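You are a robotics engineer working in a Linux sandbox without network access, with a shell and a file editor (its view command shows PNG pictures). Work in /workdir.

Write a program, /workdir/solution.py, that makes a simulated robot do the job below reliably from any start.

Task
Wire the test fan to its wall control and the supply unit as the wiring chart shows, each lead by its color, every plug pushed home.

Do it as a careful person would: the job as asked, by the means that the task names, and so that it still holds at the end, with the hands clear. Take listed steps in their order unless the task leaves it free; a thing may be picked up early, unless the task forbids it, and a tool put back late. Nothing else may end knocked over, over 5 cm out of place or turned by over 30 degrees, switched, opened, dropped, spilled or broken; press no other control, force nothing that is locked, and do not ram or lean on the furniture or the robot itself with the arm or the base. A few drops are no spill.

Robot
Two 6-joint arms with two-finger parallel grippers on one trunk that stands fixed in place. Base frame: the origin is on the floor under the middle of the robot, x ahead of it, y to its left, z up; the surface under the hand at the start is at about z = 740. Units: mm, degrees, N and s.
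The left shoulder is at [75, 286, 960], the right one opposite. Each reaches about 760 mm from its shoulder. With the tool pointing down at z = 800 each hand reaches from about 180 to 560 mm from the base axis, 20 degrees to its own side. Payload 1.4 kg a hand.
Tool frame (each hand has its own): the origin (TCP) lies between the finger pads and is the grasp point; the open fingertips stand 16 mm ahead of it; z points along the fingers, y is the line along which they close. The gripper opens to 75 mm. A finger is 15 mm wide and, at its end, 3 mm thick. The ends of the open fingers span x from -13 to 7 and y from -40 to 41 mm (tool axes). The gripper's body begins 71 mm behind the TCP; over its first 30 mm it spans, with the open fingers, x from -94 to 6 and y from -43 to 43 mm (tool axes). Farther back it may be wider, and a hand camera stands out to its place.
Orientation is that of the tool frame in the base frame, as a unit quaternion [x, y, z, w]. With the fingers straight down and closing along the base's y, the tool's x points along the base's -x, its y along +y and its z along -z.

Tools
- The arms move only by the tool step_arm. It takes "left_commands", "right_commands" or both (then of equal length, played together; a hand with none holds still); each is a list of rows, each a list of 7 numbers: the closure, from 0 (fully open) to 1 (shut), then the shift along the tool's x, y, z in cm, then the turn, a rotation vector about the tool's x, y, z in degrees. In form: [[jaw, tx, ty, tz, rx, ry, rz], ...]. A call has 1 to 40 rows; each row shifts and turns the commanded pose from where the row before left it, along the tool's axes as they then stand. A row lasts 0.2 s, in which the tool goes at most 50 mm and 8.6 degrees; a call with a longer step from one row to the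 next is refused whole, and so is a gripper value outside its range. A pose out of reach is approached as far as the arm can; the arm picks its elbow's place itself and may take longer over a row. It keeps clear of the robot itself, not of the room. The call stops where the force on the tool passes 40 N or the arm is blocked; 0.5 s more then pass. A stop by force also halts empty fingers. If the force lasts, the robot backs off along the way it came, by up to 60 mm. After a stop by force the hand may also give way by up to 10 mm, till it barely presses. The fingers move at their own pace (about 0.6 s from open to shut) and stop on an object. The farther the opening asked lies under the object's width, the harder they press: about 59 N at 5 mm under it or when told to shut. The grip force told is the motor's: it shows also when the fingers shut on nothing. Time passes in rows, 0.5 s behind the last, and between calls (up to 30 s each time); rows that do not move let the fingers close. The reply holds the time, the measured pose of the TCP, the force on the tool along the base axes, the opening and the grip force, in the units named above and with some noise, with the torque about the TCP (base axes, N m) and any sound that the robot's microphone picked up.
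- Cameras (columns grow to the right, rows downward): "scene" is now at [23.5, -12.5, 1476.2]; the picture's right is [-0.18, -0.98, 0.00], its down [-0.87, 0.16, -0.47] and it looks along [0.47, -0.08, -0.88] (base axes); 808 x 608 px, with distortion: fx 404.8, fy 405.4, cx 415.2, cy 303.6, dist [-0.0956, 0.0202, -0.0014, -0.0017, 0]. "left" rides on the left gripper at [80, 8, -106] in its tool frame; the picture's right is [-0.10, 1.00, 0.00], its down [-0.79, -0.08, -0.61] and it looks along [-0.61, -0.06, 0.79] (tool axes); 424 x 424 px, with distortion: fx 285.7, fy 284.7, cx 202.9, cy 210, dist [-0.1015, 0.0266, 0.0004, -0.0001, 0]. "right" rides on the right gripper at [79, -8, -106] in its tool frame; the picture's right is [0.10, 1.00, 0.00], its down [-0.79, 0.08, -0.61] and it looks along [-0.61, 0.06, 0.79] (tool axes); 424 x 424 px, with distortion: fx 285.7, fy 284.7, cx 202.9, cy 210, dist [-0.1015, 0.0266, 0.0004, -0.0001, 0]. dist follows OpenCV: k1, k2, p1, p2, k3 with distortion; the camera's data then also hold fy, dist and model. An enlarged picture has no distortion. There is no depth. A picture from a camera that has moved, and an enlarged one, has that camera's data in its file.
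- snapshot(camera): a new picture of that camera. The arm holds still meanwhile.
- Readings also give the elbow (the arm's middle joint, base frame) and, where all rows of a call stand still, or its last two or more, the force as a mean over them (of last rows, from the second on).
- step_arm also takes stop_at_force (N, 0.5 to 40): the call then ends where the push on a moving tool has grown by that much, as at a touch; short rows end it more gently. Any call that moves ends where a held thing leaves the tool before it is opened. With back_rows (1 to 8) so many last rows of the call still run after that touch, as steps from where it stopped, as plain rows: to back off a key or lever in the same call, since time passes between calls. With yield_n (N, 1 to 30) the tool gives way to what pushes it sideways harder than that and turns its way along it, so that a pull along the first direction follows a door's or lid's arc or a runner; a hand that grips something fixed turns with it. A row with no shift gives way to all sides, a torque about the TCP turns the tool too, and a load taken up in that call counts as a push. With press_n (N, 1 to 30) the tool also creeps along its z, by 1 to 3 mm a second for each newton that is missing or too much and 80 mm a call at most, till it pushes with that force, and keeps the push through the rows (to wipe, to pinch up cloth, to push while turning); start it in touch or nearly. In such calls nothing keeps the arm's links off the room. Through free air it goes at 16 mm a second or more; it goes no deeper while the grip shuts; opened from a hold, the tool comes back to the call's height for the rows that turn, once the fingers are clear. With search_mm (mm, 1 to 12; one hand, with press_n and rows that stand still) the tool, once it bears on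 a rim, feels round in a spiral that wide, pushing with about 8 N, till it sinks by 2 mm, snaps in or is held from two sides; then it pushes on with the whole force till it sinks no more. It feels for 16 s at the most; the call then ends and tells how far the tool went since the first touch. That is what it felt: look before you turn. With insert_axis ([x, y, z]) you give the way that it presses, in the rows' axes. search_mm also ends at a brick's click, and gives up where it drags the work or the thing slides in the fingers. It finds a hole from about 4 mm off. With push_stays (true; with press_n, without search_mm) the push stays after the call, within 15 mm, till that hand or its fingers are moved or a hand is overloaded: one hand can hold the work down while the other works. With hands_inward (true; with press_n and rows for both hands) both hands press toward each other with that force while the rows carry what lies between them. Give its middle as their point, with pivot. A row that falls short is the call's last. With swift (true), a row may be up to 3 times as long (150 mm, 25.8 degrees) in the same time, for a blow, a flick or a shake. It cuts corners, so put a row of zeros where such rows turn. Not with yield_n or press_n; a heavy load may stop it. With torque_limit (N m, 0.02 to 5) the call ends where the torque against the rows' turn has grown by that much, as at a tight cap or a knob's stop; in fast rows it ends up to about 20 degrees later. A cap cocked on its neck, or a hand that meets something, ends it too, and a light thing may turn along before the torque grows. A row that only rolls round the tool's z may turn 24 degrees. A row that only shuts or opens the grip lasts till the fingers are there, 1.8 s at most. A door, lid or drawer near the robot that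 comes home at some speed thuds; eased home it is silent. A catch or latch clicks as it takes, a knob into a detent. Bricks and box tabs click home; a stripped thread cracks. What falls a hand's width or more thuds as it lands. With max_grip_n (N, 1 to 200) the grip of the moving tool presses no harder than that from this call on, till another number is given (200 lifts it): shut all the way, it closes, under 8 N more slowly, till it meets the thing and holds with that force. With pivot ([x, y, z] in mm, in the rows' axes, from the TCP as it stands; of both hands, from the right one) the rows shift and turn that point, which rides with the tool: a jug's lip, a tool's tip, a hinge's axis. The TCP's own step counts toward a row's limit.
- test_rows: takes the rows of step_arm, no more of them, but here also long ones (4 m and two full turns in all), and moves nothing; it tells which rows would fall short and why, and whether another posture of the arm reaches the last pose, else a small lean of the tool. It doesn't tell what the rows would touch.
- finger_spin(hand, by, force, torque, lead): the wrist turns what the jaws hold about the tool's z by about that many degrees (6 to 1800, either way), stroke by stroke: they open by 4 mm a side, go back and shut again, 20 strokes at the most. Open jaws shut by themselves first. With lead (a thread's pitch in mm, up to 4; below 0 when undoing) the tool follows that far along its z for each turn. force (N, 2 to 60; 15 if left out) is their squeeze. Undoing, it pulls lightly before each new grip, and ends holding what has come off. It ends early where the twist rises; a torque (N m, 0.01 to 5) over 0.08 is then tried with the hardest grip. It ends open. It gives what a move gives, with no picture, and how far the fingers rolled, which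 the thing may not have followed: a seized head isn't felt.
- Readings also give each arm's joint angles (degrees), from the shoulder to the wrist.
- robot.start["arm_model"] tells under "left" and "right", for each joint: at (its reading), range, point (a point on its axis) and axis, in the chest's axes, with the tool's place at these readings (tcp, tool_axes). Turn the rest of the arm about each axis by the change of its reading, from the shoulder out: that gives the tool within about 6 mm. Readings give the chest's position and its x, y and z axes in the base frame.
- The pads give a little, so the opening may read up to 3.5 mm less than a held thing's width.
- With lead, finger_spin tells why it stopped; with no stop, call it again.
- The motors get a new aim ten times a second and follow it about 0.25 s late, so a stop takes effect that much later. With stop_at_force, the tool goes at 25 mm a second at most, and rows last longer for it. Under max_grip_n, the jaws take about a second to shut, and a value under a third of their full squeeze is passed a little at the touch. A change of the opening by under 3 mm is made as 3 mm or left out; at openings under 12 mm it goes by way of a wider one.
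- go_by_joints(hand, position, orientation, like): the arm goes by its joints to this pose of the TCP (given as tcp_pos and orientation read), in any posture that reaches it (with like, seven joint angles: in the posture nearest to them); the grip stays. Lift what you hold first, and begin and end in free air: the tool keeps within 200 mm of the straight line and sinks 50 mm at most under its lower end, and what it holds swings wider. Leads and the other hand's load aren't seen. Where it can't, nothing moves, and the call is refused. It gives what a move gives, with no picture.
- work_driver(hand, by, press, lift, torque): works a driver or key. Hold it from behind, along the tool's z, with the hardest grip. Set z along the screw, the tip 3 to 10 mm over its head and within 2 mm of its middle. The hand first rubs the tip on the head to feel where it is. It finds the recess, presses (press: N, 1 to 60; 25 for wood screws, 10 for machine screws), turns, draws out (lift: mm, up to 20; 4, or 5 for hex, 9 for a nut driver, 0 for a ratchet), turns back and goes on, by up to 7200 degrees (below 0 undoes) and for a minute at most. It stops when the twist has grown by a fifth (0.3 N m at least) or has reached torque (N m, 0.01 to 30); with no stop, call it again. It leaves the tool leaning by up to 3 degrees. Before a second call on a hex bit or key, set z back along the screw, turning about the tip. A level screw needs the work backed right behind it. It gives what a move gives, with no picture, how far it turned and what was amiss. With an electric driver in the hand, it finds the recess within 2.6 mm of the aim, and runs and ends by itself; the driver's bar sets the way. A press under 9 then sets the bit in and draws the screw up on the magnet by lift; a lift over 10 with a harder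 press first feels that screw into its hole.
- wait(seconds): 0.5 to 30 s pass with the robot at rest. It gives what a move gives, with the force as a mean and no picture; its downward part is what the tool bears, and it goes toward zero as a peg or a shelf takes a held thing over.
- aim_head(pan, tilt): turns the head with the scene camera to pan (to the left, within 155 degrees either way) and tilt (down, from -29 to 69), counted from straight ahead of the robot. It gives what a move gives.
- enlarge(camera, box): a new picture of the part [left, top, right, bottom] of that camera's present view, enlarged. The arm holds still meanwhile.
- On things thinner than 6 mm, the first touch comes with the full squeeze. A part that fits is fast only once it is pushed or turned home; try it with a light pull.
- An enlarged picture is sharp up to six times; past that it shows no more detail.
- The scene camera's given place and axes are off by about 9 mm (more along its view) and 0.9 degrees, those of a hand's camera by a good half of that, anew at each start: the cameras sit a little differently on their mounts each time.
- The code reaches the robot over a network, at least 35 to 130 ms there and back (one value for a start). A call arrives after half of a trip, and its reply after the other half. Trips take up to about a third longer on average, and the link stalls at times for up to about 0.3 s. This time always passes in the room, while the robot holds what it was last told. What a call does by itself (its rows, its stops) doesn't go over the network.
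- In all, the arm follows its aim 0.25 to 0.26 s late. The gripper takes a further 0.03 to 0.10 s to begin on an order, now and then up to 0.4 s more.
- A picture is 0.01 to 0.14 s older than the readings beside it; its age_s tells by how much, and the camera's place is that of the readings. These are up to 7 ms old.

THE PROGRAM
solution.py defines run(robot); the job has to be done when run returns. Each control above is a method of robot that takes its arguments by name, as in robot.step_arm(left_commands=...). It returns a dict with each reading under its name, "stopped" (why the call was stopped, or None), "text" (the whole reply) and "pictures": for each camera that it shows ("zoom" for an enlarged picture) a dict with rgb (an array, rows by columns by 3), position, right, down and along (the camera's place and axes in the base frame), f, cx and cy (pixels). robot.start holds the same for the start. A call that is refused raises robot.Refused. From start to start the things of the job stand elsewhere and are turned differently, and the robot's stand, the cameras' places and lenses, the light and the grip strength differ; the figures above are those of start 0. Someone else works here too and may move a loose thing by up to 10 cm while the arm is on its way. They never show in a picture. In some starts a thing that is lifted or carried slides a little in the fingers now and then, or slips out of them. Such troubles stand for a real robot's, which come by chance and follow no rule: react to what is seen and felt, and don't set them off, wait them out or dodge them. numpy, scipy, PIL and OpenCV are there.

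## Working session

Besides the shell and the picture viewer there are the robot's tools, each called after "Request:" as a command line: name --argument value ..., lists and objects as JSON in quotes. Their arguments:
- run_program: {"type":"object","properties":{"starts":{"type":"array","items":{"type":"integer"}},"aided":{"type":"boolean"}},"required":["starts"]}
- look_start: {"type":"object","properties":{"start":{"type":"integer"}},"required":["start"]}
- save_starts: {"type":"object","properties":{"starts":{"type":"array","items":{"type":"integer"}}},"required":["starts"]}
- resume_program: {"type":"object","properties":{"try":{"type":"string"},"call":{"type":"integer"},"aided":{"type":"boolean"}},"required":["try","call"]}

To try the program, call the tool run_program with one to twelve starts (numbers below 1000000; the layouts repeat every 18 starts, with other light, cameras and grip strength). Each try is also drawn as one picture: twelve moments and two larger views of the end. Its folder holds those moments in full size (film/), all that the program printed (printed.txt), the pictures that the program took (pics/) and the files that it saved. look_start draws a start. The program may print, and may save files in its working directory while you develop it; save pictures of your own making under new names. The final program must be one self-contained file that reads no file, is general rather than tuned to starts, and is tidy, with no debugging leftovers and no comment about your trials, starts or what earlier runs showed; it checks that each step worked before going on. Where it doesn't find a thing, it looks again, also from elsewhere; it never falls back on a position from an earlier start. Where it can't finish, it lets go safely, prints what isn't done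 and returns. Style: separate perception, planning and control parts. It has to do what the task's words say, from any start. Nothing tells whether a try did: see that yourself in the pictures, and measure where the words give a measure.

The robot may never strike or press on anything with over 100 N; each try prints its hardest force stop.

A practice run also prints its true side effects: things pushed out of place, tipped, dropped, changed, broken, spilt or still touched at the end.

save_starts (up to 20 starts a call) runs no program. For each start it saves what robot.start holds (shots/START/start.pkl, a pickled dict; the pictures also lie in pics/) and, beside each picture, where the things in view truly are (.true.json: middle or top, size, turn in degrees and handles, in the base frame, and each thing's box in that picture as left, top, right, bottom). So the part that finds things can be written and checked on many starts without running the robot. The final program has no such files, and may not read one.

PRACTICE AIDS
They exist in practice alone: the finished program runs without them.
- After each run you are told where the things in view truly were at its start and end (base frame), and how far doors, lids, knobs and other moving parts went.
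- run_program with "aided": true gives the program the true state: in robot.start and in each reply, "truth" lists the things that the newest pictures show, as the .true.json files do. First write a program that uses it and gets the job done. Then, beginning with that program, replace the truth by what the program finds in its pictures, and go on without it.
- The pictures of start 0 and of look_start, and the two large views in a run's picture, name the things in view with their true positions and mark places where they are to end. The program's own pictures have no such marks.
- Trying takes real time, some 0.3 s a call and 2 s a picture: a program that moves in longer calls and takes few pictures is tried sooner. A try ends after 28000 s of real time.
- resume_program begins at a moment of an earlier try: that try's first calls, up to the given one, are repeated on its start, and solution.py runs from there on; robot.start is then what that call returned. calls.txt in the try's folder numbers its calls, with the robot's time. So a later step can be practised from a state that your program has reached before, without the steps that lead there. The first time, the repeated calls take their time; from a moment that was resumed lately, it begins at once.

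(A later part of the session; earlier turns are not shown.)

Request:
run_program --starts '[146,147,148,154,156,157,160,162,149,150,163,152]' --aided true

```text
start 146: the program ran to its end; ended at 1137 s after 1151 calls; force stops 2, the hardest at 40 N; side effects: none; picture: runs/024_start146/film.png
truly, at the start (base frame, mm): green test lead middle [284.0, -27.0, 742.0]; green lead plug middle [266.0, 303.0, 746.0], turned -175.0 degrees; green lead plug middle [302.0, -358.0, 746.0], turned -174.0 degrees; white test lead middle [345.0, -13.0, 742.0]; white lead plug middle [323.0, 277.0, 746.0], turned -160.0 degrees; white lead plug middle [368.0, -303.0, 746.0], turned -172.0 degrees; red test lead middle [427.0, 133.0, 743.0]; red lead plug middle [388.0, 371.0, 746.0], turned 4.0 degrees; red lead plug middle [467.0, -104.0, 746.0], turned -160.0 degrees; black test lead middle [383.0, -7.0, 743.0]; black lead plug middle [400.0, 194.0, 746.0], turned -10.0 degrees; black lead plug middle [367.0, -207.0, 746.0], turned -10.0 degrees; blue test lead middle [479.0, 186.0, 743.0]; blue lead plug middle [479.0, 387.0, 746.0], turned -172.0 degrees; blue lead plug middle [478.0, -15.0, 746.0], turned -6.0 degrees
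truly, at the end (base frame, mm): green test lead middle [361.0, 46.0, 759.0]; green lead plug middle [483.0, 285.0, 785.0], turned 93.0 degrees; green lead plug middle [483.0, -185.0, 785.0], turned 89.0 degrees; white test lead middle [360.0, 65.0, 757.0]; white lead plug middle [483.0, 245.0, 785.0], turned 91.0 degrees; white lead plug middle [483.0, -105.0, 785.0], turned -90.0 degrees; red test lead middle [366.0, -26.0, 764.0]; red lead plug middle [483.0, 75.0, 785.0], turned 88.0 degrees; red lead plug middle [483.0, -145.0, 785.0], turned -89.0 degrees; black test lead middle [395.0, 197.0, 766.0]; black lead plug middle [483.0, 115.0, 785.0], turned 99.0 degrees; black lead plug middle [483.0, 205.0, 785.0], turned 90.0 degrees; blue test lead middle [382.0, 11.0, 771.0]; blue lead plug middle [483.0, 35.0, 785.0], turned -92.0 degrees; blue lead plug middle [483.0, -65.0, 785.0], turned 88.0 degrees

start 147: the program ran to its end; ended at 1563 s after 1475 calls; force stops 3, the hardest at 48 N; side effects: none; picture: runs/024_start147/film.png
truly, at the start (base frame, mm): green test lead middle [324.0, 12.0, 742.0]; green lead plug middle [264.0, 333.0, 746.0], turned -171.0 degrees; green lead plug middle [388.0, -309.0, 746.0], turned -167.0 degrees; white test lead middle [317.0, 52.0, 743.0]; white lead plug middle [318.0, 342.0, 746.0], turned -180.0 degrees; white lead plug middle [303.0, -238.0, 746.0], turned -2.0 degrees; red test lead middle [358.0, 78.0, 743.0]; red lead plug middle [354.0, 316.0, 746.0], turned 179.0 degrees; red lead plug middle [335.0, -159.0, 746.0], turned -7.0 degrees; black test lead middle [427.0, -25.0, 743.0]; black lead plug middle [388.0, 172.0, 746.0], turned 6.0 degrees; blue test lead middle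 [457.0, 81.0, 743.0]; blue lead plug middle [427.0, 279.0, 746.0], turned -164.0 degrees; blue lead plug middle [486.0, -118.0, 746.0], turned 2.0 degrees; wiring chart middle [680.0, 141.0, 873.0], turned -96.0 degrees
truly, at the end (base frame, mm): green test lead middle [361.0, 48.0, 757.0]; green lead plug middle [483.0, 285.0, 785.0], turned 90.0 degrees; green lead plug middle [483.0, -185.0, 785.0], turned 89.0 degrees; white test lead middle [367.0, 51.0, 757.0]; white lead plug middle [483.0, 245.0, 785.0], turned 91.0 degrees; white lead plug middle [483.0, -105.0, 785.0], turned 82.0 degrees; red test lead middle [325.0, -113.0, 758.0]; red lead plug middle [331.0, -105.0, 746.0], turned 57.0 degrees; red lead plug middle [483.0, -145.0, 785.0], turned -90.0 degrees; black test lead middle [390.0, 145.0, 772.0]; black lead plug middle [483.0, 205.0, 785.0], turned 90.0 degrees; black lead plug middle [483.0, 115.0, 785.0], turned 90.0 degrees; blue test lead middle [378.0, -19.0, 767.0]; blue lead plug middle [483.0, 35.0, 785.0], turned 92.0 degrees; blue lead plug middle [483.0, -65.0, 785.0], turned -74.0 degrees

start 148: the program ran to its end; ended at 1349 s after 1337 calls; force stops 0; side effects: none; picture: runs/024_start148/film.png
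truly, at the start (base frame, mm): green test lead middle [376.0, -298.0, 742.0]; green lead plug middle [623.0, -77.0, 746.0], turned -49.0 degrees; white test lead middle [457.0, -198.0, 744.0]; white lead plug middle [684.0, -18.0, 746.0], turned 127.0 degrees; white lead plug middle [218.0, -361.0, 746.0], turned -53.0 degrees; red test lead middle [358.0, -235.0, 745.0]; red lead plug middle [545.0, -87.0, 746.0], turned -61.0 degrees; red lead plug middle [206.0, -419.0, 746.0], turned 143.0 degrees; black test lead middle [360.0, -379.0, 743.0]; black lead plug middle [537.0, -288.0, 746.0], turned -67.0 degrees; black lead plug middle [201.0, -499.0, 746.0], turned 126.0 degrees; blue test lead middle [501.0, -285.0, 743.0]; blue lead plug middle [643.0, -145.0, 746.0], turned 143.0 degrees; blue lead plug middle [369.0, -434.0, 746.0], turned -147.0 degrees
truly, at the end (base frame, mm): green test lead middle [399.0, -263.0, 755.0]; green lead plug middle [649.0, -175.0, 785.0], turned -138.0 degrees; green lead plug middle [317.0, -508.0, 785.0], turned -134.0 degrees; white test lead middle [442.0, -205.0, 768.0]; white lead plug middle [621.0, -203.0, 785.0], turned -136.0 degrees; white lead plug middle [445.0, -189.0, 747.0], turned 103.0 degrees; red test lead middle [347.0, -318.0, 764.0]; red lead plug middle [501.0, -324.0, 785.0], turned 43.0 degrees; red lead plug middle [345.0, -479.0, 785.0], turned 45.0 degrees; black test lead middle [463.0, -208.0, 756.0]; black lead plug middle [592.0, -232.0, 785.0], turned -136.0 degrees; black lead plug middle [470.0, -314.0, 752.0], turned 117.0 degrees; blue test lead middle [397.0, -296.0, 768.0]; blue lead plug middle [472.0, -352.0, 785.0], turned 44.0 degrees; blue lead plug middle [402.0, -423.0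, 785.0], turned 46.0 degrees

start 154: the program ran to its end; ended at 756 s after 832 calls; force stops 2, the hardest at 40 N; side effects: none; picture: runs/024_start154/film.png
truly, at the start (base frame, mm): green test lead middle [355.0, 46.0, 742.0]; green lead plug middle [382.0, 376.0, 746.0], turned 177.0 degrees; green lead plug middle [328.0, -284.0, 746.0], turned -177.0 degrees; white test lead middle [404.0, -109.0, 743.0]; white lead plug middle [351.0, 175.0, 746.0], turned -180.0 degrees; white lead plug middle [452.0, -394.0, 746.0], turned 3.0 degrees; red test lead middle [432.0, 9.0, 743.0]; red lead plug middle [439.0, 248.0, 746.0], turned -12.0 degrees; red lead plug middle [385.0, -223.0, 746.0], turned 159.0 degrees; black test lead middle [497.0, -72.0, 743.0]; black lead plug middle [515.0, 128.0, 746.0], turned -10.0 degrees; black lead plug middle [480.0, -272.0, 746.0], turned -10.0 degrees; blue test lead middle [490.0, 96.0, 743.0]; blue lead plug middle [521.0, 295.0, 746.0], turned 179.0 degrees; blue lead plug middle [457.0, -102.0, 746.0], turned -16.0 degrees
truly, at the end (base frame, mm): green test lead middle [409.0, -2.0, 760.0]; green lead plug middle [533.0, 235.0, 785.0], turned 91.0 degrees; green lead plug middle [533.0, -235.0, 785.0], turned 87.0 degrees; white test lead middle [416.0, -3.0, 760.0]; white lead plug middle [533.0, 195.0, 785.0], turned -91.0 degrees; white lead plug middle [533.0, -155.0, 785.0], turned -89.0 degrees; red test lead middle [418.0, -72.0, 760.0]; red lead plug middle [533.0, 25.0, 785.0], turned 101.0 degrees; red lead plug middle [533.0, -195.0, 785.0], turned -90.0 degrees; black test lead middle [431.0, 93.0, 762.0]; black lead plug middle [533.0, 155.0, 785.0], turned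 90.0 degrees; black lead plug middle [533.0, 65.0, 785.0], turned 80.0 degrees; blue test lead middle [427.0, -58.0, 764.0]; blue lead plug middle [533.0, -15.0, 785.0], turned 119.0 degrees; blue lead plug middle [533.0, -115.0, 785.0], turned -87.0 degrees

start 156: the program ran to its end; ended at 820 s after 888 calls; force stops 2, the hardest at 40 N; side effects: none; picture: runs/024_start156/film.png
truly, at the start (base frame, mm): green test lead middle [278.0, -57.0, 742.0]; green lead plug middle [284.0, 274.0, 746.0], turned -179.0 degrees; green lead plug middle [273.0, -388.0, 746.0], turned -178.0 degrees; white test lead middle [312.0, 56.0, 742.0]; white lead plug middle [331.0, 347.0, 746.0], turned -165.0 degrees; white lead plug middle [293.0, -234.0, 746.0], turned 179.0 degrees; red test lead middle [381.0, 101.0, 743.0]; red lead plug middle [411.0, 340.0, 746.0], turned -11.0 degrees; red lead plug middle [352.0, -138.0, 746.0], turned 179.0 degrees; black test lead middle [472.0, 54.0, 743.0]; black lead plug middle [478.0, 254.0, 746.0], turned -7.0 degrees; black lead plug middle [466.0, -147.0, 746.0], turned -7.0 degrees; blue test lead middle [428.0, -27.0, 743.0]; blue lead plug middle [412.0, 174.0, 746.0], turned -168.0 degrees; blue lead plug middle [443.0, -227.0, 746.0], turned -1.0 degrees
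truly, at the end (base frame, mm): green test lead middle [360.0, 4.0, 763.0]; green lead plug middle [483.0, 235.0, 785.0], turned 87.0 degrees; green lead plug middle [483.0, -235.0, 785.0], turned -91.0 degrees; white test lead middle [357.0, 23.0, 760.0]; white lead plug middle [483.0, 195.0, 785.0], turned 91.0 degrees; white lead plug middle [483.0, -155.0, 785.0], turned 89.0 degrees; red test lead middle [368.0, -77.0, 760.0]; red lead plug middle [483.0, 25.0, 785.0], turned -91.0 degrees; red lead plug middle [483.0, -195.0, 785.0], turned -88.0 degrees; black test lead middle [378.0, 106.0, 763.0]; black lead plug middle [483.0, 155.0, 785.0], turned 92.0 degrees; black lead plug middle [483.0, 65.0, 785.0], turned 90.0 degrees; blue test lead middle [378.0, -75.0, 765.0]; blue lead plug middle [483.0, -15.0, 785.0], turned 91.0 degrees; blue lead plug middle [483.0, -115.0, 785.0], turned 89.0 degrees

start 157: the program ran to its end; ended at 819 s after 892 calls; force stops 0; side effects: none; picture: runs/024_start157/film.png
truly, at the start (base frame, mm): green test lead middle [258.0, 56.0, 742.0]; green lead plug middle [258.0, 387.0, 746.0], turned -179.0 degrees; green lead plug middle [258.0, -275.0, 746.0], turned -168.0 degrees; white test lead middle [332.0, 98.0, 744.0]; white lead plug middle [332.0, 380.0, 746.0], turned -8.0 degrees; white lead plug middle [468.0, -111.0, 747.0], turned -119.0 degrees; red test lead middle [372.0, 197.0, 743.0]; red lead plug middle [395.0, 437.0, 746.0], turned -6.0 degrees; red lead plug middle [355.0, -43.0, 746.0], turned 180.0 degrees; black test lead middle [369.0, -17.0, 743.0]; black lead plug middle [388.0, 184.0, 746.0], turned -14.0 degrees; black lead plug middle [348.0, -217.0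, 746.0], turned -23.0 degrees; blue test lead middle [451.0, 61.0, 743.0]; blue lead plug middle [463.0, 262.0, 746.0], turned 178.0 degrees; blue lead plug middle [440.0, -140.0, 746.0], turned -2.0 degrees; wiring chart middle [699.0, 112.0, 873.0], turned -100.0 degrees
truly, at the end (base frame, mm): green test lead middle [359.0, 47.0, 756.0]; green lead plug middle [483.0, 285.0, 785.0], turned 91.0 degrees; green lead plug middle [483.0, -185.0, 785.0], turned 86.0 degrees; white test lead middle [376.0, 65.0, 768.0]; white lead plug middle [483.0, 245.0, 785.0], turned 90.0 degrees; white lead plug middle [483.0, -105.0, 785.0], turned 90.0 degrees; red test lead middle [369.0, -22.0, 763.0]; red lead plug middle [483.0, 75.0, 785.0], turned -91.0 degrees; red lead plug middle [483.0, -145.0, 785.0], turned -89.0 degrees; black test lead middle [391.0, 125.0, 765.0]; black lead plug middle [483.0, 205.0, 785.0], turned 91.0 degrees; black lead plug middle [483.0, 115.0, 785.0], turned 90.0 degrees; blue test lead middle [380.0, -5.0, 762.0]; blue lead plug middle [483.0, 35.0, 785.0], turned 94.0 degrees; blue lead plug middle [483.0, -65.0, 785.0], turned 87.0 degrees

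start 160: the program ran to its end; ended at 782 s after 850 calls; force stops 1, the hardest at 40 N; side effects: none; picture: runs/024_start160/film.png
truly, at the start (base frame, mm): green test lead middle [355.0, 8.0, 742.0]; green lead plug middle [310.0, 336.0, 746.0], turned -170.0 degrees; green lead plug middle [400.0, -320.0, 746.0], turned -169.0 degrees; white test lead middle [396.0, -45.0, 742.0]; white lead plug middle [355.0, 243.0, 746.0], turned -151.0 degrees; white lead plug middle [438.0, -333.0, 746.0], turned -169.0 degrees; red test lead middle [446.0, -21.0, 743.0]; red lead plug middle [400.0, 215.0, 746.0], turned 6.0 degrees; red lead plug middle [493.0, -258.0, 746.0], turned -158.0 degrees; black test lead middle [494.0, -88.0, 743.0]; black lead plug middle [433.0, 104.0, 746.0], turned 10.0 degrees; black lead plug middle [555.0, -279.0, 746.0], turned 15.0 degrees; blue test lead middle [499.0, 161.0, 743.0]; blue lead plug middle [480.0, 360.0, 746.0], turned -156.0 degrees; blue lead plug middle [574.0, -17.0, 749.0], turned -66.0 degrees
truly, at the end (base frame, mm): green test lead middle [408.0, 41.0, 760.0]; green lead plug middle [533.0, 284.0, 785.0], turned 91.0 degrees; green lead plug middle [533.0, -185.0, 785.0], turned 89.0 degrees; white test lead middle [408.0, 66.0, 760.0]; white lead plug middle [533.0, 245.0, 785.0], turned 91.0 degrees; white lead plug middle [533.0, -105.0, 785.0], turned -90.0 degrees; red test lead middle [418.0, -33.0, 762.0]; red lead plug middle [533.0, 75.0, 785.0], turned -92.0 degrees; red lead plug middle [533.0, -145.0, 785.0], turned -89.0 degrees; black test lead middle [427.0, 150.0, 766.0]; black lead plug middle [533.0, 205.0, 785.0], turned 89.0 degrees; black lead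 plug middle [533.0, 115.0, 785.0], turned 90.0 degrees; blue test lead middle [430.0, -12.0, 766.0]; blue lead plug middle [533.0, 35.0, 785.0], turned -84.0 degrees; blue lead plug middle [533.0, -65.0, 785.0], turned -93.0 degrees

start 162: the program ran to its end; ended at 768 s after 802 calls; force stops 1, the hardest at 40 N; side effects: none; picture: runs/024_start162/film.png
truly, at the start (base frame, mm): green test lead middle [273.0, -79.0, 742.0]; green lead plug middle [279.0, 252.0, 746.0], turned -179.0 degrees; green lead plug middle [270.0, -410.0, 746.0], turned -176.0 degrees; white test lead middle [352.0, -181.0, 742.0]; white lead plug middle [319.0, 108.0, 746.0], turned -6.0 degrees; white lead plug middle [390.0, -470.0, 746.0], turned -171.0 degrees; red test lead middle [342.0, -12.0, 743.0]; red lead plug middle [344.0, 226.0, 746.0], turned 2.0 degrees; red lead plug middle [280.0, -238.0, 746.0], turned 149.0 degrees; black test lead middle [402.0, -228.0, 743.0]; black lead plug middle [395.0, -28.0, 746.0], turned -16.0 degrees; black lead plug middle [426.0, -427.0, 746.0], turned -1.0 degrees; blue test lead middle [412.0, -52.0, 744.0]; blue lead plug middle [434.0, 142.0, 746.0], turned -174.0 degrees; blue lead plug middle [311.0, -217.0, 746.0], turned -29.0 degrees; wiring chart middle [698.0, -150.0, 873.0], turned -89.0 degrees
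truly, at the end (base frame, mm): green test lead middle [358.0, -99.0, 759.0]; green lead plug middle [483.0, 135.0, 785.0], turned -92.0 degrees; green lead plug middle [483.0, -334.0, 785.0], turned 88.0 degrees; white test lead middle [364.0, -101.0, 760.0]; white lead plug middle [483.0, 95.0, 785.0], turned -109.0 degrees; white lead plug middle [483.0, -255.0, 785.0], turned -89.0 degrees; red test lead middle [367.0, -172.0, 763.0]; red lead plug middle [483.0, -75.0, 785.0], turned -91.0 degrees; red lead plug middle [483.0, -295.0, 785.0], turned -90.0 degrees; black test lead middle [380.0, -5.0, 763.0]; black lead plug middle [483.0, 55.0, 785.0], turned 91.0 degrees; black lead plug middle [483.0, -35.0, 785.0], turned -89.0 degrees; blue test lead middle [376.0, -160.0, 764.0]; blue lead plug middle [483.0, -115.0, 785.0], turned 90.0 degrees; blue lead plug middle [483.0, -215.0, 785.0], turned -84.0 degrees

start 149: the program ran to its end; ended at 953 s after 941 calls; force stops 2, the hardest at 40 N; side effects: none; picture: runs/024_start149/film.png
truly, at the start (base frame, mm): green test lead middle [413.0, 7.0, 742.0]; green lead plug middle [399.0, 335.0, 746.0], turned -179.0 degrees; green lead plug middle [438.0, -320.0, 746.0], turned -177.0 degrees; white test lead middle [367.0, 9.0, 742.0]; white lead plug middle [364.0, 300.0, 746.0], turned -160.0 degrees; white lead plug middle [372.0, -282.0, 746.0], turned -177.0 degrees; red test lead middle [422.0, 73.0, 746.0]; red lead plug middle [464.0, 311.0, 746.0], turned -7.0 degrees; red lead plug middle [393.0, -166.0, 746.0], turned 178.0 degrees; black test lead middle [473.0, -99.0, 743.0]; black lead plug middle [398.0, 87.0, 746.0], turned 78.0 degrees; black lead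 plug middle [530.0, -291.0, 746.0], turned 11.0 degrees; blue test lead middle [510.0, 118.0, 743.0]; blue lead plug middle [496.0, 319.0, 746.0], turned -168.0 degrees; blue lead plug middle [523.0, -82.0, 746.0], turned -2.0 degrees
truly, at the end (base frame, mm): green test lead middle [419.0, 3.0, 757.0]; green lead plug middle [533.0, 235.0, 785.0], turned 90.0 degrees; green lead plug middle [533.0, -235.0, 785.0], turned 91.0 degrees; white test lead middle [408.0, 17.0, 760.0]; white lead plug middle [533.0, 195.0, 785.0], turned 91.0 degrees; white lead plug middle [533.0, -155.0, 785.0], turned -89.0 degrees; red test lead middle [418.0, -77.0, 760.0]; red lead plug middle [533.0, 25.0, 785.0], turned 89.0 degrees; red lead plug middle [533.0, -195.0, 785.0], turned 90.0 degrees; black test lead middle [446.0, 142.0, 761.0]; black lead plug middle [533.0, 65.0, 785.0], turned -91.0 degrees; black lead plug middle [533.0, 155.0, 785.0], turned 78.0 degrees; blue test lead middle [428.0, -55.0, 771.0]; blue lead plug middle [533.0, -15.0, 785.0], turned 90.0 degrees; blue lead plug middle [532.0, -115.0, 785.0], turned 98.0 degrees

start 150: the program ran to its end; ended at 924 s after 957 calls; force stops 2, the hardest at 40 N; side effects: none; picture: runs/024_start150/film.png
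truly, at the start (base frame, mm): green test lead middle [328.0, -42.0, 742.0]; green lead plug middle [283.0, 286.0, 746.0], turned -170.0 degrees; green lead plug middle [372.0, -370.0, 746.0], turned -169.0 degrees; white test lead middle [420.0, 36.0, 743.0]; white lead plug middle [389.0, 321.0, 746.0], turned 1.0 degrees; white lead plug middle [476.0, -247.0, 746.0], turned -179.0 degrees; red test lead middle [382.0, 18.0, 744.0]; red lead plug middle [354.0, 250.0, 746.0], turned -1.0 degrees; red lead plug middle [484.0, -193.0, 747.0], turned -174.0 degrees; black test lead middle [449.0, -26.0, 743.0]; black lead plug middle [479.0, 171.0, 746.0], turned -3.0 degrees; black lead plug middle [415.0, -221.0, 746.0], turned -7.0 degrees; blue test lead middle [433.0, 183.0, 745.0]; blue lead plug middle [471.0, 379.0, 746.0], turned 174.0 degrees; blue lead plug middle [352.0, 1.0, 746.0], turned -26.0 degrees; wiring chart middle [686.0, 5.0, 873.0], turned -86.0 degrees
truly, at the end (base frame, mm): green test lead middle [360.0, 42.0, 758.0]; green lead plug middle [483.0, 285.0, 785.0], turned 91.0 degrees; green lead plug middle [483.0, -185.0, 785.0], turned 89.0 degrees; white test lead middle [372.0, 46.0, 759.0]; white lead plug middle [483.0, 245.0, 785.0], turned 90.0 degrees; white lead plug middle [483.0, -105.0, 785.0], turned -88.0 degrees; red test lead middle [374.0, -24.0, 760.0]; red lead plug middle [483.0, 75.0, 785.0], turned 89.0 degrees; red lead plug middle [483.0, -145.0, 785.0], turned 89.0 degrees; black test lead middle [394.0, 116.0, 764.0]; black lead plug middle [483.0, 205.0, 785.0], turned 91.0 degrees; black lead plug middle [483.0, 115.0, 785.0], turned 91.0 degrees; blue test lead middle [393.0, 28.0, 767.0]; blue lead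 plug middle [483.0, 35.0, 785.0], turned -92.0 degrees; blue lead plug middle [483.0, -65.0, 785.0], turned 86.0 degrees

start 163: the program ran to its end; ended at 1057 s after 968 calls; force stops 1, the hardest at 40 N; side effects: wi white lead a on the floor; wi white lead b on the floor; wi black lead a on the floor; wi black lead b is still touched; picture: runs/024_start163/film.png
truly, at the start (base frame, mm): green test lead middle [292.0, -128.0, 742.0]; green lead plug middle [264.0, 201.0, 746.0], turned -173.0 degrees; green lead plug middle [320.0, -458.0, 746.0], turned -170.0 degrees; white test lead middle [338.0, -72.0, 742.0]; white lead plug middle [315.0, 218.0, 746.0], turned -24.0 degrees; white lead plug middle [364.0, -362.0, 746.0], turned -168.0 degrees; red test lead middle [361.0, 69.0, 743.0]; red lead plug middle [449.0, 284.0, 746.0], turned 175.0 degrees; red lead plug middle [193.0, -78.0, 717.0], turned 9.0 degrees; black test lead middle [366.0, -203.0, 746.0]; black lead plug middle [256.0, -35.0, 752.0], turned -175.0 degrees; black lead plug middle [479.0, -369.0, 746.0], turned 34.0 degrees; blue test lead middle [435.0, -24.0, 744.0]; blue lead plug middle [365.0, 163.0, 746.0], turned -159.0 degrees; blue lead plug middle [462.0, -221.0, 746.0], turned 1.0 degrees; wiring chart middle [672.0, -13.0, 873.0], turned -91.0 degrees
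truly, at the end (base frame, mm): green test lead middle [360.0, -47.0, 756.0]; green lead plug middle [483.0, 185.0, 785.0], turned -91.0 degrees; green lead plug middle [483.0, -285.0, 785.0], turned 89.0 degrees; red test lead middle [373.0, -111.0, 761.0]; red lead plug middle [483.0, -25.0, 785.0], turned -91.0 degrees; red lead plug middle [483.0, -245.0, 785.0], turned -90.0 degrees; blue test lead middle [377.0, -106.0, 766.0]; blue lead plug middle [483.0, -65.0, 785.0], turned -90.0 degrees; blue lead plug middle [483.0, -164.0, 785.0], turned -92.0 degrees

start 152: the program ran to its end; ended at 851 s after 887 calls; force stops 0; side effects: none; picture: runs/024_start152/film.png
truly, at the start (base frame, mm): green test lead middle [273.0, 60.0, 742.0]; green lead plug middle [269.0, 391.0, 746.0], turned -178.0 degrees; green lead plug middle [276.0, -271.0, 746.0], turned -176.0 degrees; white test lead middle [401.0, -35.0, 743.0]; white lead plug middle [389.0, 253.0, 746.0], turned 180.0 degrees; white lead plug middle [416.0, -322.0, 746.0], turned 8.0 degrees; red test lead middle [329.0, 80.0, 743.0]; red lead plug middle [309.0, 320.0, 746.0], turned -2.0 degrees; red lead plug middle [350.0, -160.0, 746.0], turned -161.0 degrees; black test lead middle [371.0, -74.0, 743.0]; black lead plug middle [363.0, 127.0, 746.0], turned -4.0 degrees; black lead plug middle [379.0, -274.0, 746.0], turned -4.0 degrees; blue test lead middle [435.0, -52.0, 744.0]; blue lead plug middle [477.0, 141.0, 746.0], turned 158.0 degrees; blue lead plug middle [436.0, -251.0, 746.0], turned 3.0 degrees
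truly, at the end (base frame, mm): green test lead middle [357.0, -2.0, 758.0]; green lead plug middle [483.0, 235.0, 785.0], turned 90.0 degrees; green lead plug middle [483.0, -235.0, 785.0], turned 89.0 degrees; white test lead middle [369.0, -8.0, 765.0]; white lead plug middle [483.0, 195.0, 785.0], turned -89.0 degrees; white lead plug middle [483.0, -155.0, 785.0], turned -89.0 degrees; red test lead middle [367.0, -72.0, 764.0]; red lead plug middle [483.0, 25.0, 785.0], turned -92.0 degrees; red lead plug middle [483.0, -195.0, 785.0], turned -89.0 degrees; black test lead middle [383.0, 124.0, 761.0]; black lead plug middle [483.0, 65.0, 785.0], turned -106.0 degrees; black lead plug middle [483.0, 155.0, 785.0], turned 88.0 degrees; blue test lead middle [380.0, -52.0, 764.0]; blue lead plug middle [483.0, -15.0, 785.0], turned -92.0 degrees; blue lead plug middle [483.0, -115.0, 785.0], turned -90.0 degrees
```

```bash
cd /workdir; python3 sm.py 024 | cut -c1-2300
```

```text
## 024_start146 | 0/31 ~l-blue | 1/60 ~r-blue | 2/89 l5 20N 22N ok | 3/158 l6 15N 20N ok | 4/218 r3 24N <right force on the tool passed its limit at 40 N (the readin> ok | 5/290 ~r-black | 6/320 r2 15N 20N ok | 7/388 ~l-red <While carrying a lead: the cord has come taut> | 8/421 l4 12N 17N ok | 9/490 l8 <cord has come taut> | 10/521 ~l-red | 11/549 ~l-red | 12/580 ~l-red | 13/607 ~l-red | 14/635 ~l-red | 15/664 ~l-red | 16/694 r7 15N 20N ok | 17/777 r1 <no plug shows between the fingers> | 18/796 ~l-white | 19/824 l1 15N 20N ok | 20/885 r9 22N 24N ok | 21/965 r0 12N 17N ok | 22/1022 ~l-red | 23/1051 ~l-red | 24/1079 l8 24N <left force on the tool passed its limit at 40 N (the reading> ok <All ten plugs are home>
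## 024_start147 | 0/31 ~l-blue | 1/62 ~l-blue | 2/90 l6 15N 20N ok | 3/165 r5 <fingers don't get down beside the blue plug> | 4/208 r5 15N 20N ok | 5/287 ~r-black | 6/315 r3 26N <right force on the tool passed its limit at 40 N (the readin> ok | 7/396 r2 20N 22N ok | 8/471 l8 18N 22N ok | 9/548 ~l-red | 10/582 ~l-red <While carrying a lead: the cord has come taut> | 11/614 ~l-red <fingers missed the red lead> | 12/636 ~l-red | 13/669 ~l-red <While carrying a lead: the cord has come taut> | 14/701 ~l-red <While carrying a lead: the cord has come taut> | 15/734 ~l-red | 16/761 ~l-red <left force on the tool passed its limit at 48 N (the reading> | 17/786 l7 15N 20N ok | 18/868 l1 20N 22N ok | 19/938 r9 24N <right force on the tool passed its limit at 40 N (the readin> ok | 20/1020 ~l-green | 21/1046 l0 18N 22N ok | 22/1114 ~l-red | 23/1144 ~r-red | 24/1177 ~r-red | 25/1208 r4 <no plug shows between the fingers> | 26/1235 r4 <no plug shows between the fingers> | 27/1262 ~r-red | 28/1294 ~r-red <While carrying a lead: the cord has come taut> | 29/1326 ~l-red | 30/1356 ~r-red | 31/1387 ~l-red | 32/1421 ~l-red | 33/1455 ~r-red <fingers missed the red lead>
## 024_start148 | 0/22 [green:549p?]~r-blue | 1/51 [green:550p?]r5 20N 22N ok | 2/116 [green:549p?]r6 20N 22N ok | 3/205 [green:550p? black:360p?]~r-black | 4/231 [green:550p? black:362p?]~r-black | 5/259 [green:546p?]~r-black | 6/282 [green:550p? black:322p?]r2 18N 22N ok | 7/356 [green:549p?]~r-black | 8/384 [green:545p? black:333S?]~r-black | 9/415 [green:545p?]r3 <no plug shows between the fingers> | 10/444 [green:545p?]~r-black | 11/473 [green:549p?]~r-red | 12/501 [green:545p?]r8 12N 17N ok | 13/559 [green:549p?]~r-red | 14/587 [green:549p?]r4 15N 20N ok | 15/650 [green:549p? black:331S?]~r-white | 16/678 [green:554p?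 black:331S?]~r-white | 17/707 [green:550p? white:538p? black:331S?]~r-white | 18/737 [green:554p? white:462p? black:329S?]~r-white | 19/766 [green:549p? white:470p? black:331S?]r1 <no plug shows between the fingers> | 20/805 [green:550p? white:533p? black:332S?]~r-white | 21/836 [green:550p? white:530p? black:331S?]~r-white | 22/867 [green:550p? white:438p? black:332S?]r1 18N 22N ok | 23/932 [green:550p? white:513S? black:331S?]~r-white <While carrying a lead: the cord has come taut> | 24/962 [green:550p? white:510S?]~r-white | 25/994 [green:550p?]~r-green | 26/1022 [green:594p?]r0 18N 22N ok | 27/1094 [green:590S? white:249S?]~r-green | 28/1126 r9 18N 22N ok | 29/1196 [white:249S?]~r-white | 30/1231 [black:332S?]~r-black | 31/1266 [white:248S? black:331S?]~r-black <While carrying a lead: the cord has come taut> | 32/1297 [white:248S?]~r-black <UNSEEN> | 33/1309 [white:248S?]~r-white
## 024_start149 | 0/34 ~r-blue | 1/64 l5 15N 20N ok | 2/125 l6 <fingers don't get down beside the blue plug> | 3/163 l6 <left arm was blocked> ok | 4/253 [black:79p?]~r-black | 5/283 ~r-black | 6/311 ~r-black | 7/340 ~r-black | 8/369 r3 18N 22N ok | 9/436 l2 18N 22N ok | 10/508 l4 18N <left force on the tool passed its limit at 40 N (the reading> ok | 11/579 ~r-red | 12/612 r8 18N 22N ok | 13/676 l7 18N <left force on the tool passed its limit at 40 N (the reading> ok | 14/744 l1 12N 17N ok | 15/805 l0 15N 20N ok | 16/876 r9 15N 20N ok <All ten plugs are home>
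## 024_start150 | 0/31 ~l-blue | 1/61 l5 15N 20N ok | 2/124 l6 12N 17N ok | 3/186 l3 20N 22N ok | 4/253 ~l-black | 5/282 ~l-black | 6/311 l2 20N 22N ok | 7/378 r4 22N <right force on the tool passed its limit at 40 N (the readin> ok | 8/456 ~r-red <fingers missed the red lead> | 9/480 ~r-red | 10/511 ~r-red | 11/540 l8 12N 17N ok | 12/600 ~r-white | 13/629 l7 20N 22N ok | 14/716 l1 24N <left force on the tool passed its limit at 40 N (the reading> ok | 15/801 r9 20N 22N ok | 16/875 l0 24N 26N ok <All ten plugs are home>
## 024_start152 | 0/31 ~l-blue | 1/60 r6 18N 22N ok | 2/134 r5 20N 22N ok | 3/202 r3 22N 24N ok | 4/271 r2 12N 17N ok | 5/349 ~r-red | 6/377 r4 20N 22N ok | 7/454 l8 15N 20N ok | 8/513 ~l-white | 9/543 ~r-white <fingers missed the white lead> | 10/566 r7 18N 22N ok | 11/633 [white:525S?]~l-white <While carrying a lead: the cord has come taut> | 12/664 [white:526S?]~l-white | 13/693 r1 12N 17N ok | 14/759 l0 12N 17N ok | 15/822 l9 20N 22N ok <All ten plugs are home>
## 024_start154 | 0/31 l6 15N 20N ok | 1/95 l5 15N 20N ok | 2/156 ~l-black | 3/185 r3 18N <right force on the tool passed its limit at 40 N (the readin> ok | 4/258 l2 20N 22N ok | 5/329 ~r-red | 6/358 ~l-red | 7/386 l8 <pin isn't in the hole> 18N <left force on the tool passed its limit at 40 N (the reading> ok | 8/494 r4 20N 22N ok | 9/558 r7 20N 22N ok | 10/635 r1 15N 20N ok | 11/700 l0 22N 24N ok | 12/771 l9 12N 17N ok <All ten plugs are home>
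## 024_start156 | 0/31 r5 15N 20N ok | 1/93 r6 24N 26N ok | 2/174 ~l-black | 3/206 l3 18N 22N ok | 4/278 l2 18N 22N ok | 5/347 l4 15N 20N ok | 6/417 ~r-red | 7/446 l8 24N <left force on the tool passed its limit at 40 N (the reading> ok | 8/525 l1 18N 22N ok | 9/604 l7 22N <left force on the tool passed its limit at 40 N (the reading> ok | 10/679 [green:478p?]r0 18N 22N ok | 11/755 ~r-green | 12/787 ~r-green | 13/817 r9 15N 20N ok <All ten plugs are home>
## 024_start157 | 0/31 l6 18N 22N ok | 1/95 l5 18N 22N ok | 2/158 l3 12N 17N ok | 3/216 l2 20N 22N ok | 4/282 l4 20N 22N ok | 5/351 l8 20N 22N ok | 6/415 l1 18N 22N ok | 7/489 ~r-white | 8/521 ~r-white | 9/553 ~l-white | 10/587 ~r-white | 11/619 l7 12N 17N ok | 12/688 ~r-green | 13/719 r9 18N 22N ok | 14/799 ~l-green | 15/828 l0 15N 20N ok <All ten plugs are home>
## 024_start160 | 0/31 ~l-blue | 1/59 l6 18N <left force on the tool passed its limit at 40 N (the reading> ok | 2/125 l5 20N 22N ok | 3/191 ~r-black | 4/222 r3 18N 22N ok | 5/291 l2 22N 24N ok | 6/368 r8 18N 22N ok | 7/434 ~l-red | 8/465 r4 15N 20N ok | 9/526 r7 18N 22N ok | 10/590 ~l-white | 11/620 l1 20N 22N ok | 12/687 r9 22N 24N ok | 13/758 ~l-green | 14/786 l0 20N 22N ok <All ten plugs are home>
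## 024_start162 | 0/31 ~r-blue | 1/61 l6 18N 22N ok | 2/135 r5 20N 22N ok | 3/200 r3 18N 22N ok | 4/270 r2 15N 20N ok | 5/339 ~r-red | 6/367 ~l-red | 7/397 l4 18N 22N ok | 8/468 r8 24N <right force on the tool passed its limit at 40 N (the readin> ok | 9/538 r7 22N 24N ok | 10/606 r1 15N 20N ok | 11/670 r0 15N 20N ok | 12/738 r9 22N 24N ok <All ten plugs are home>
## 024_start163 | 0/31 [red:406p?]~l-black | 1/65 [red:398p?]~r-red | 2/97 ~l-red | 3/126 l4 18N 22N ok | 4/192 l8 22N <left force on the tool passed its limit at 40 N (the reading> ok | 5/264 ~r-blue | 6/297 r5 22N 24N ok | 7/378 [black:79p?]~l-black | 8/407 [black:94??]~r-black | 9/436 [black:166??]~r-green | 10/469 [black:344??]~r-green | 11/499 [black:355??]~l-green | 12/526 [black:357??]r0 24N 26N ok | 13/609 [black:250p?]r9 18N 22N ok | 14/685 [black:114??]l6 <pin isn't in the hole> 20N 22N ok | 15/809 [black:83??]~r-black | 16/839 [black:51??]~r-black | 17/870 [black:71??]~r-white | 18/902 [black:71?? no-white]~r-black <UNSEEN> | 19/914 [black:71?? no-white]~r-black <While carrying a lead: the cord has come taut> <Giving up: no way shows to get at the remaining plugs>
```

```bash
cd /workdir && cat sv.py; grep '^==' runs/024_start147/printed.txt | sed -n '9,18p'; LEADS=1 python3 sv.py 0.62 024_147:8,9,10,11,12,13,14,15,16,17
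```

```text
# python3 sv.py scale run:i,j,k run:i ...: surveys with the previous action and previous lead drawn
exec(open('/workdir/dev2.py').read())
ims=[]
for a in sys.argv[2:]:
    d,ks=a.split(':'); S=pickle.load(open('/workdir/runs/%s/surveys.pkl'%d.replace('_','_start'),'rb'))
    for k in (range(len(S)) if ks=='' else map(int,ks.split(','))):
        k%=len(S); s=S[k]; v=View(dict(s['cam'],rgb=cv2.imdecode(s['jpg'],1))); im=v.rgb.copy()
        if os.environ.get('LEADS'): draw_leads(v,[Lead(*l) for l in s['leads']],im)
        if k and S[k-1].get('action'):
            n,A=S[k-1]['action']
            for l in S[k-1]['leads']:
                if l[0]==A['colour']: dots(im,v.project(Lead(*l).marks[::2]),(255,255,0),2)
            if n=='Relay':
                for p,c in((A['taken'],(255,255,0)),(A['laid'],(255,0,255))): dots(im,v.project(p[:3,3]),c,12); dots(im,v.project(p[:3,3]),c,11)
        cv2.putText(im,'%s:%d n%d'%(d,k,s['n']),(10,40),0,1.3,(255,255,255),3); ims.append(im)
montage(ims,'/workdir/pics/m.png',min(2,len(ims)),float(sys.argv[1]))
== 471 t497 PlugIn left red ->8 roll -10 from [-163. -526.] -80
== 548 t570 Relay left red at [ -75. -187.] op 17 lean [-29.  12.] by [ -74. -155.] yaw -75
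== 582 t613 Relay left red at [-149. -248.] op 24 lean [-30.   8.] by [ 55. 159.] yaw -25
== 614 t651 Relay left red at [-111. -149.] op 24 lean [0. 0.] by [-33.  75.] yaw -50
== 636 t681 Relay left red at [-115. -193.] op 24 lean [0. 0.] by [  4. -84.] yaw 125
== 669 t722 Relay left red at [-129. -199.] op 24 lean [ 0. -8.] by [-77.  96.] yaw 125
== 701 t760 Relay left red at [-101. -174.] op 24 lean [ 0. -8.] by [-57.  97.] yaw 125
== 734 t798 Relay left red at [-108. -194.] op 17 lean [0. 6.] by [-23.  78.] yaw -25
== 761 t832 Relay left red at [-130. -100.] op 24 lean [-27.  24.] by [-38.   1.] yaw -50
== 786 t858 PlugIn left white ->7 roll 0 from [-191. -536.] -90
```

View /workdir/pics/m.png

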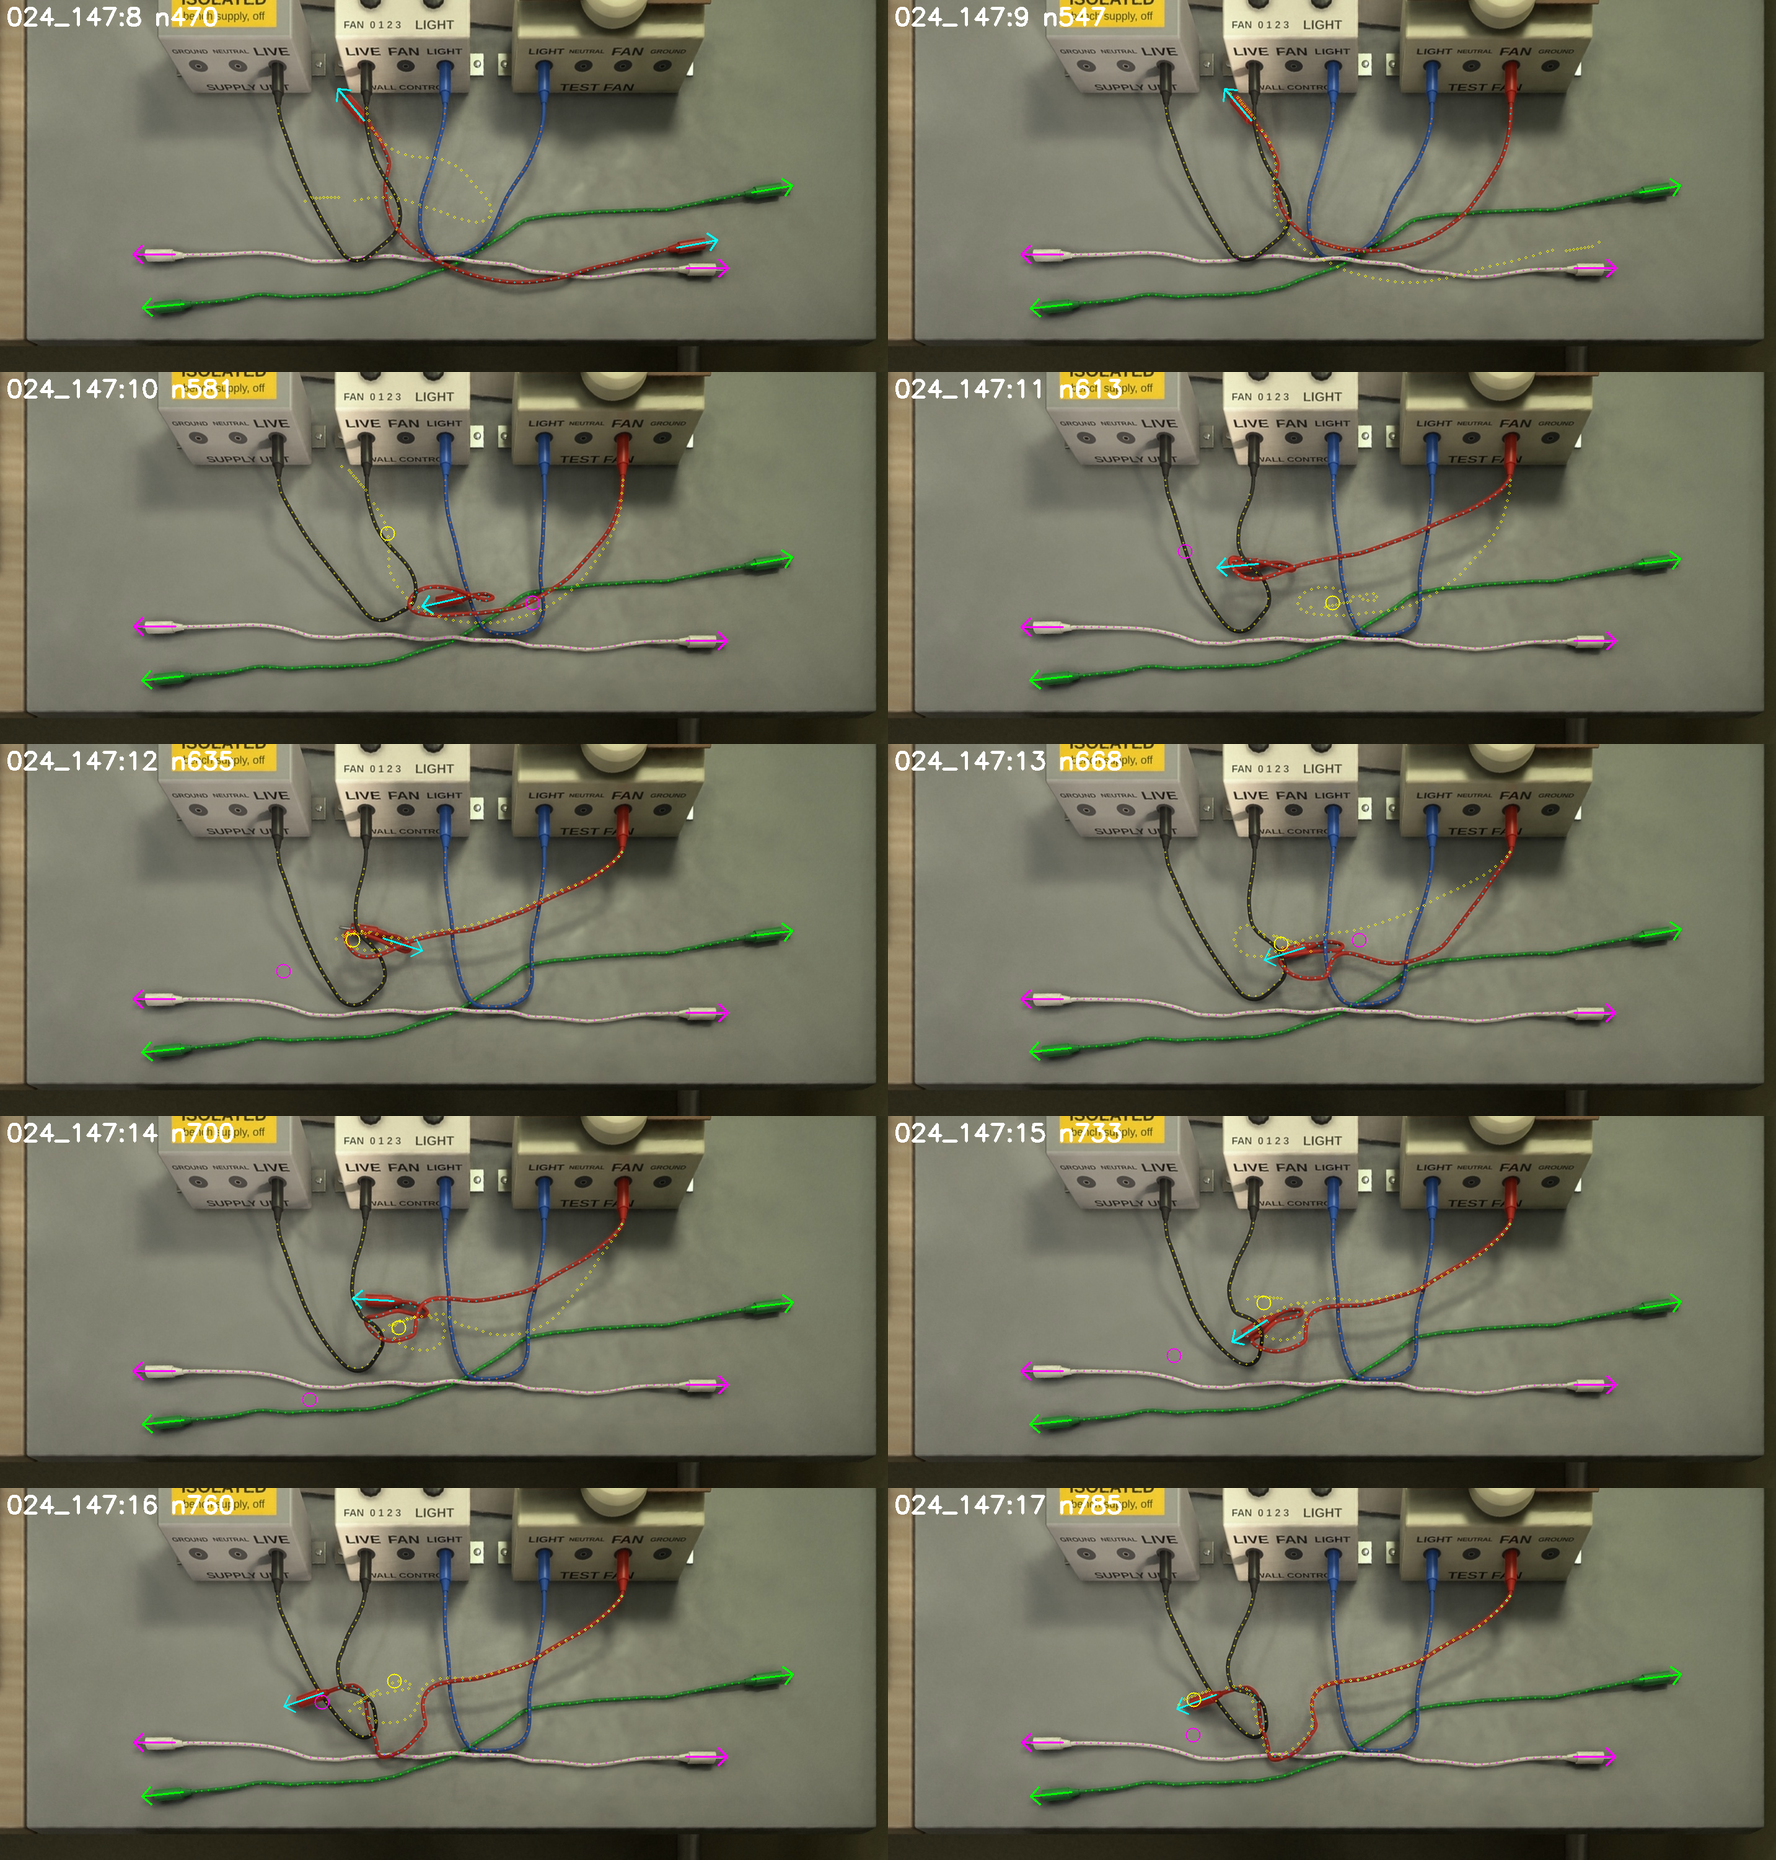

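```bash
cd /workdir && grep '^==' runs/024_start147/printed.txt | sed -n '1,8p'; LEADS=1 python3 sv.py 0.55 024_147:0,2,3,4,5,6,7,8
```

```text
== 31 t52 Relay left blue at [-68.  -4.] op 24 lean [0. 0.] by [-75. 160.] yaw -0
== 62 t92 Relay left blue at [-157.  146.] op 24 lean [0. 0.] by [50.  1.] yaw -25
== 90 t128 PlugIn left blue ->6 roll 0 from [ -44. -243.] -70
== 165 t197 PlugIn right blue ->5 roll -10 from [-130.  -15.] 84
== 208 t251 PlugIn right blue ->5 roll 0 from [-130.  -17.] 81
== 287 t322 Relay right black at [ -29. -499.] op 24 lean [ 0. 16.] by [-49.  -0.] yaw 25
== 315 t356 PlugIn right black ->3 roll 0 from [ -82. -517.] -56
== 396 t426 PlugIn right black ->2 roll 20 from [-119. -106.] 91
```

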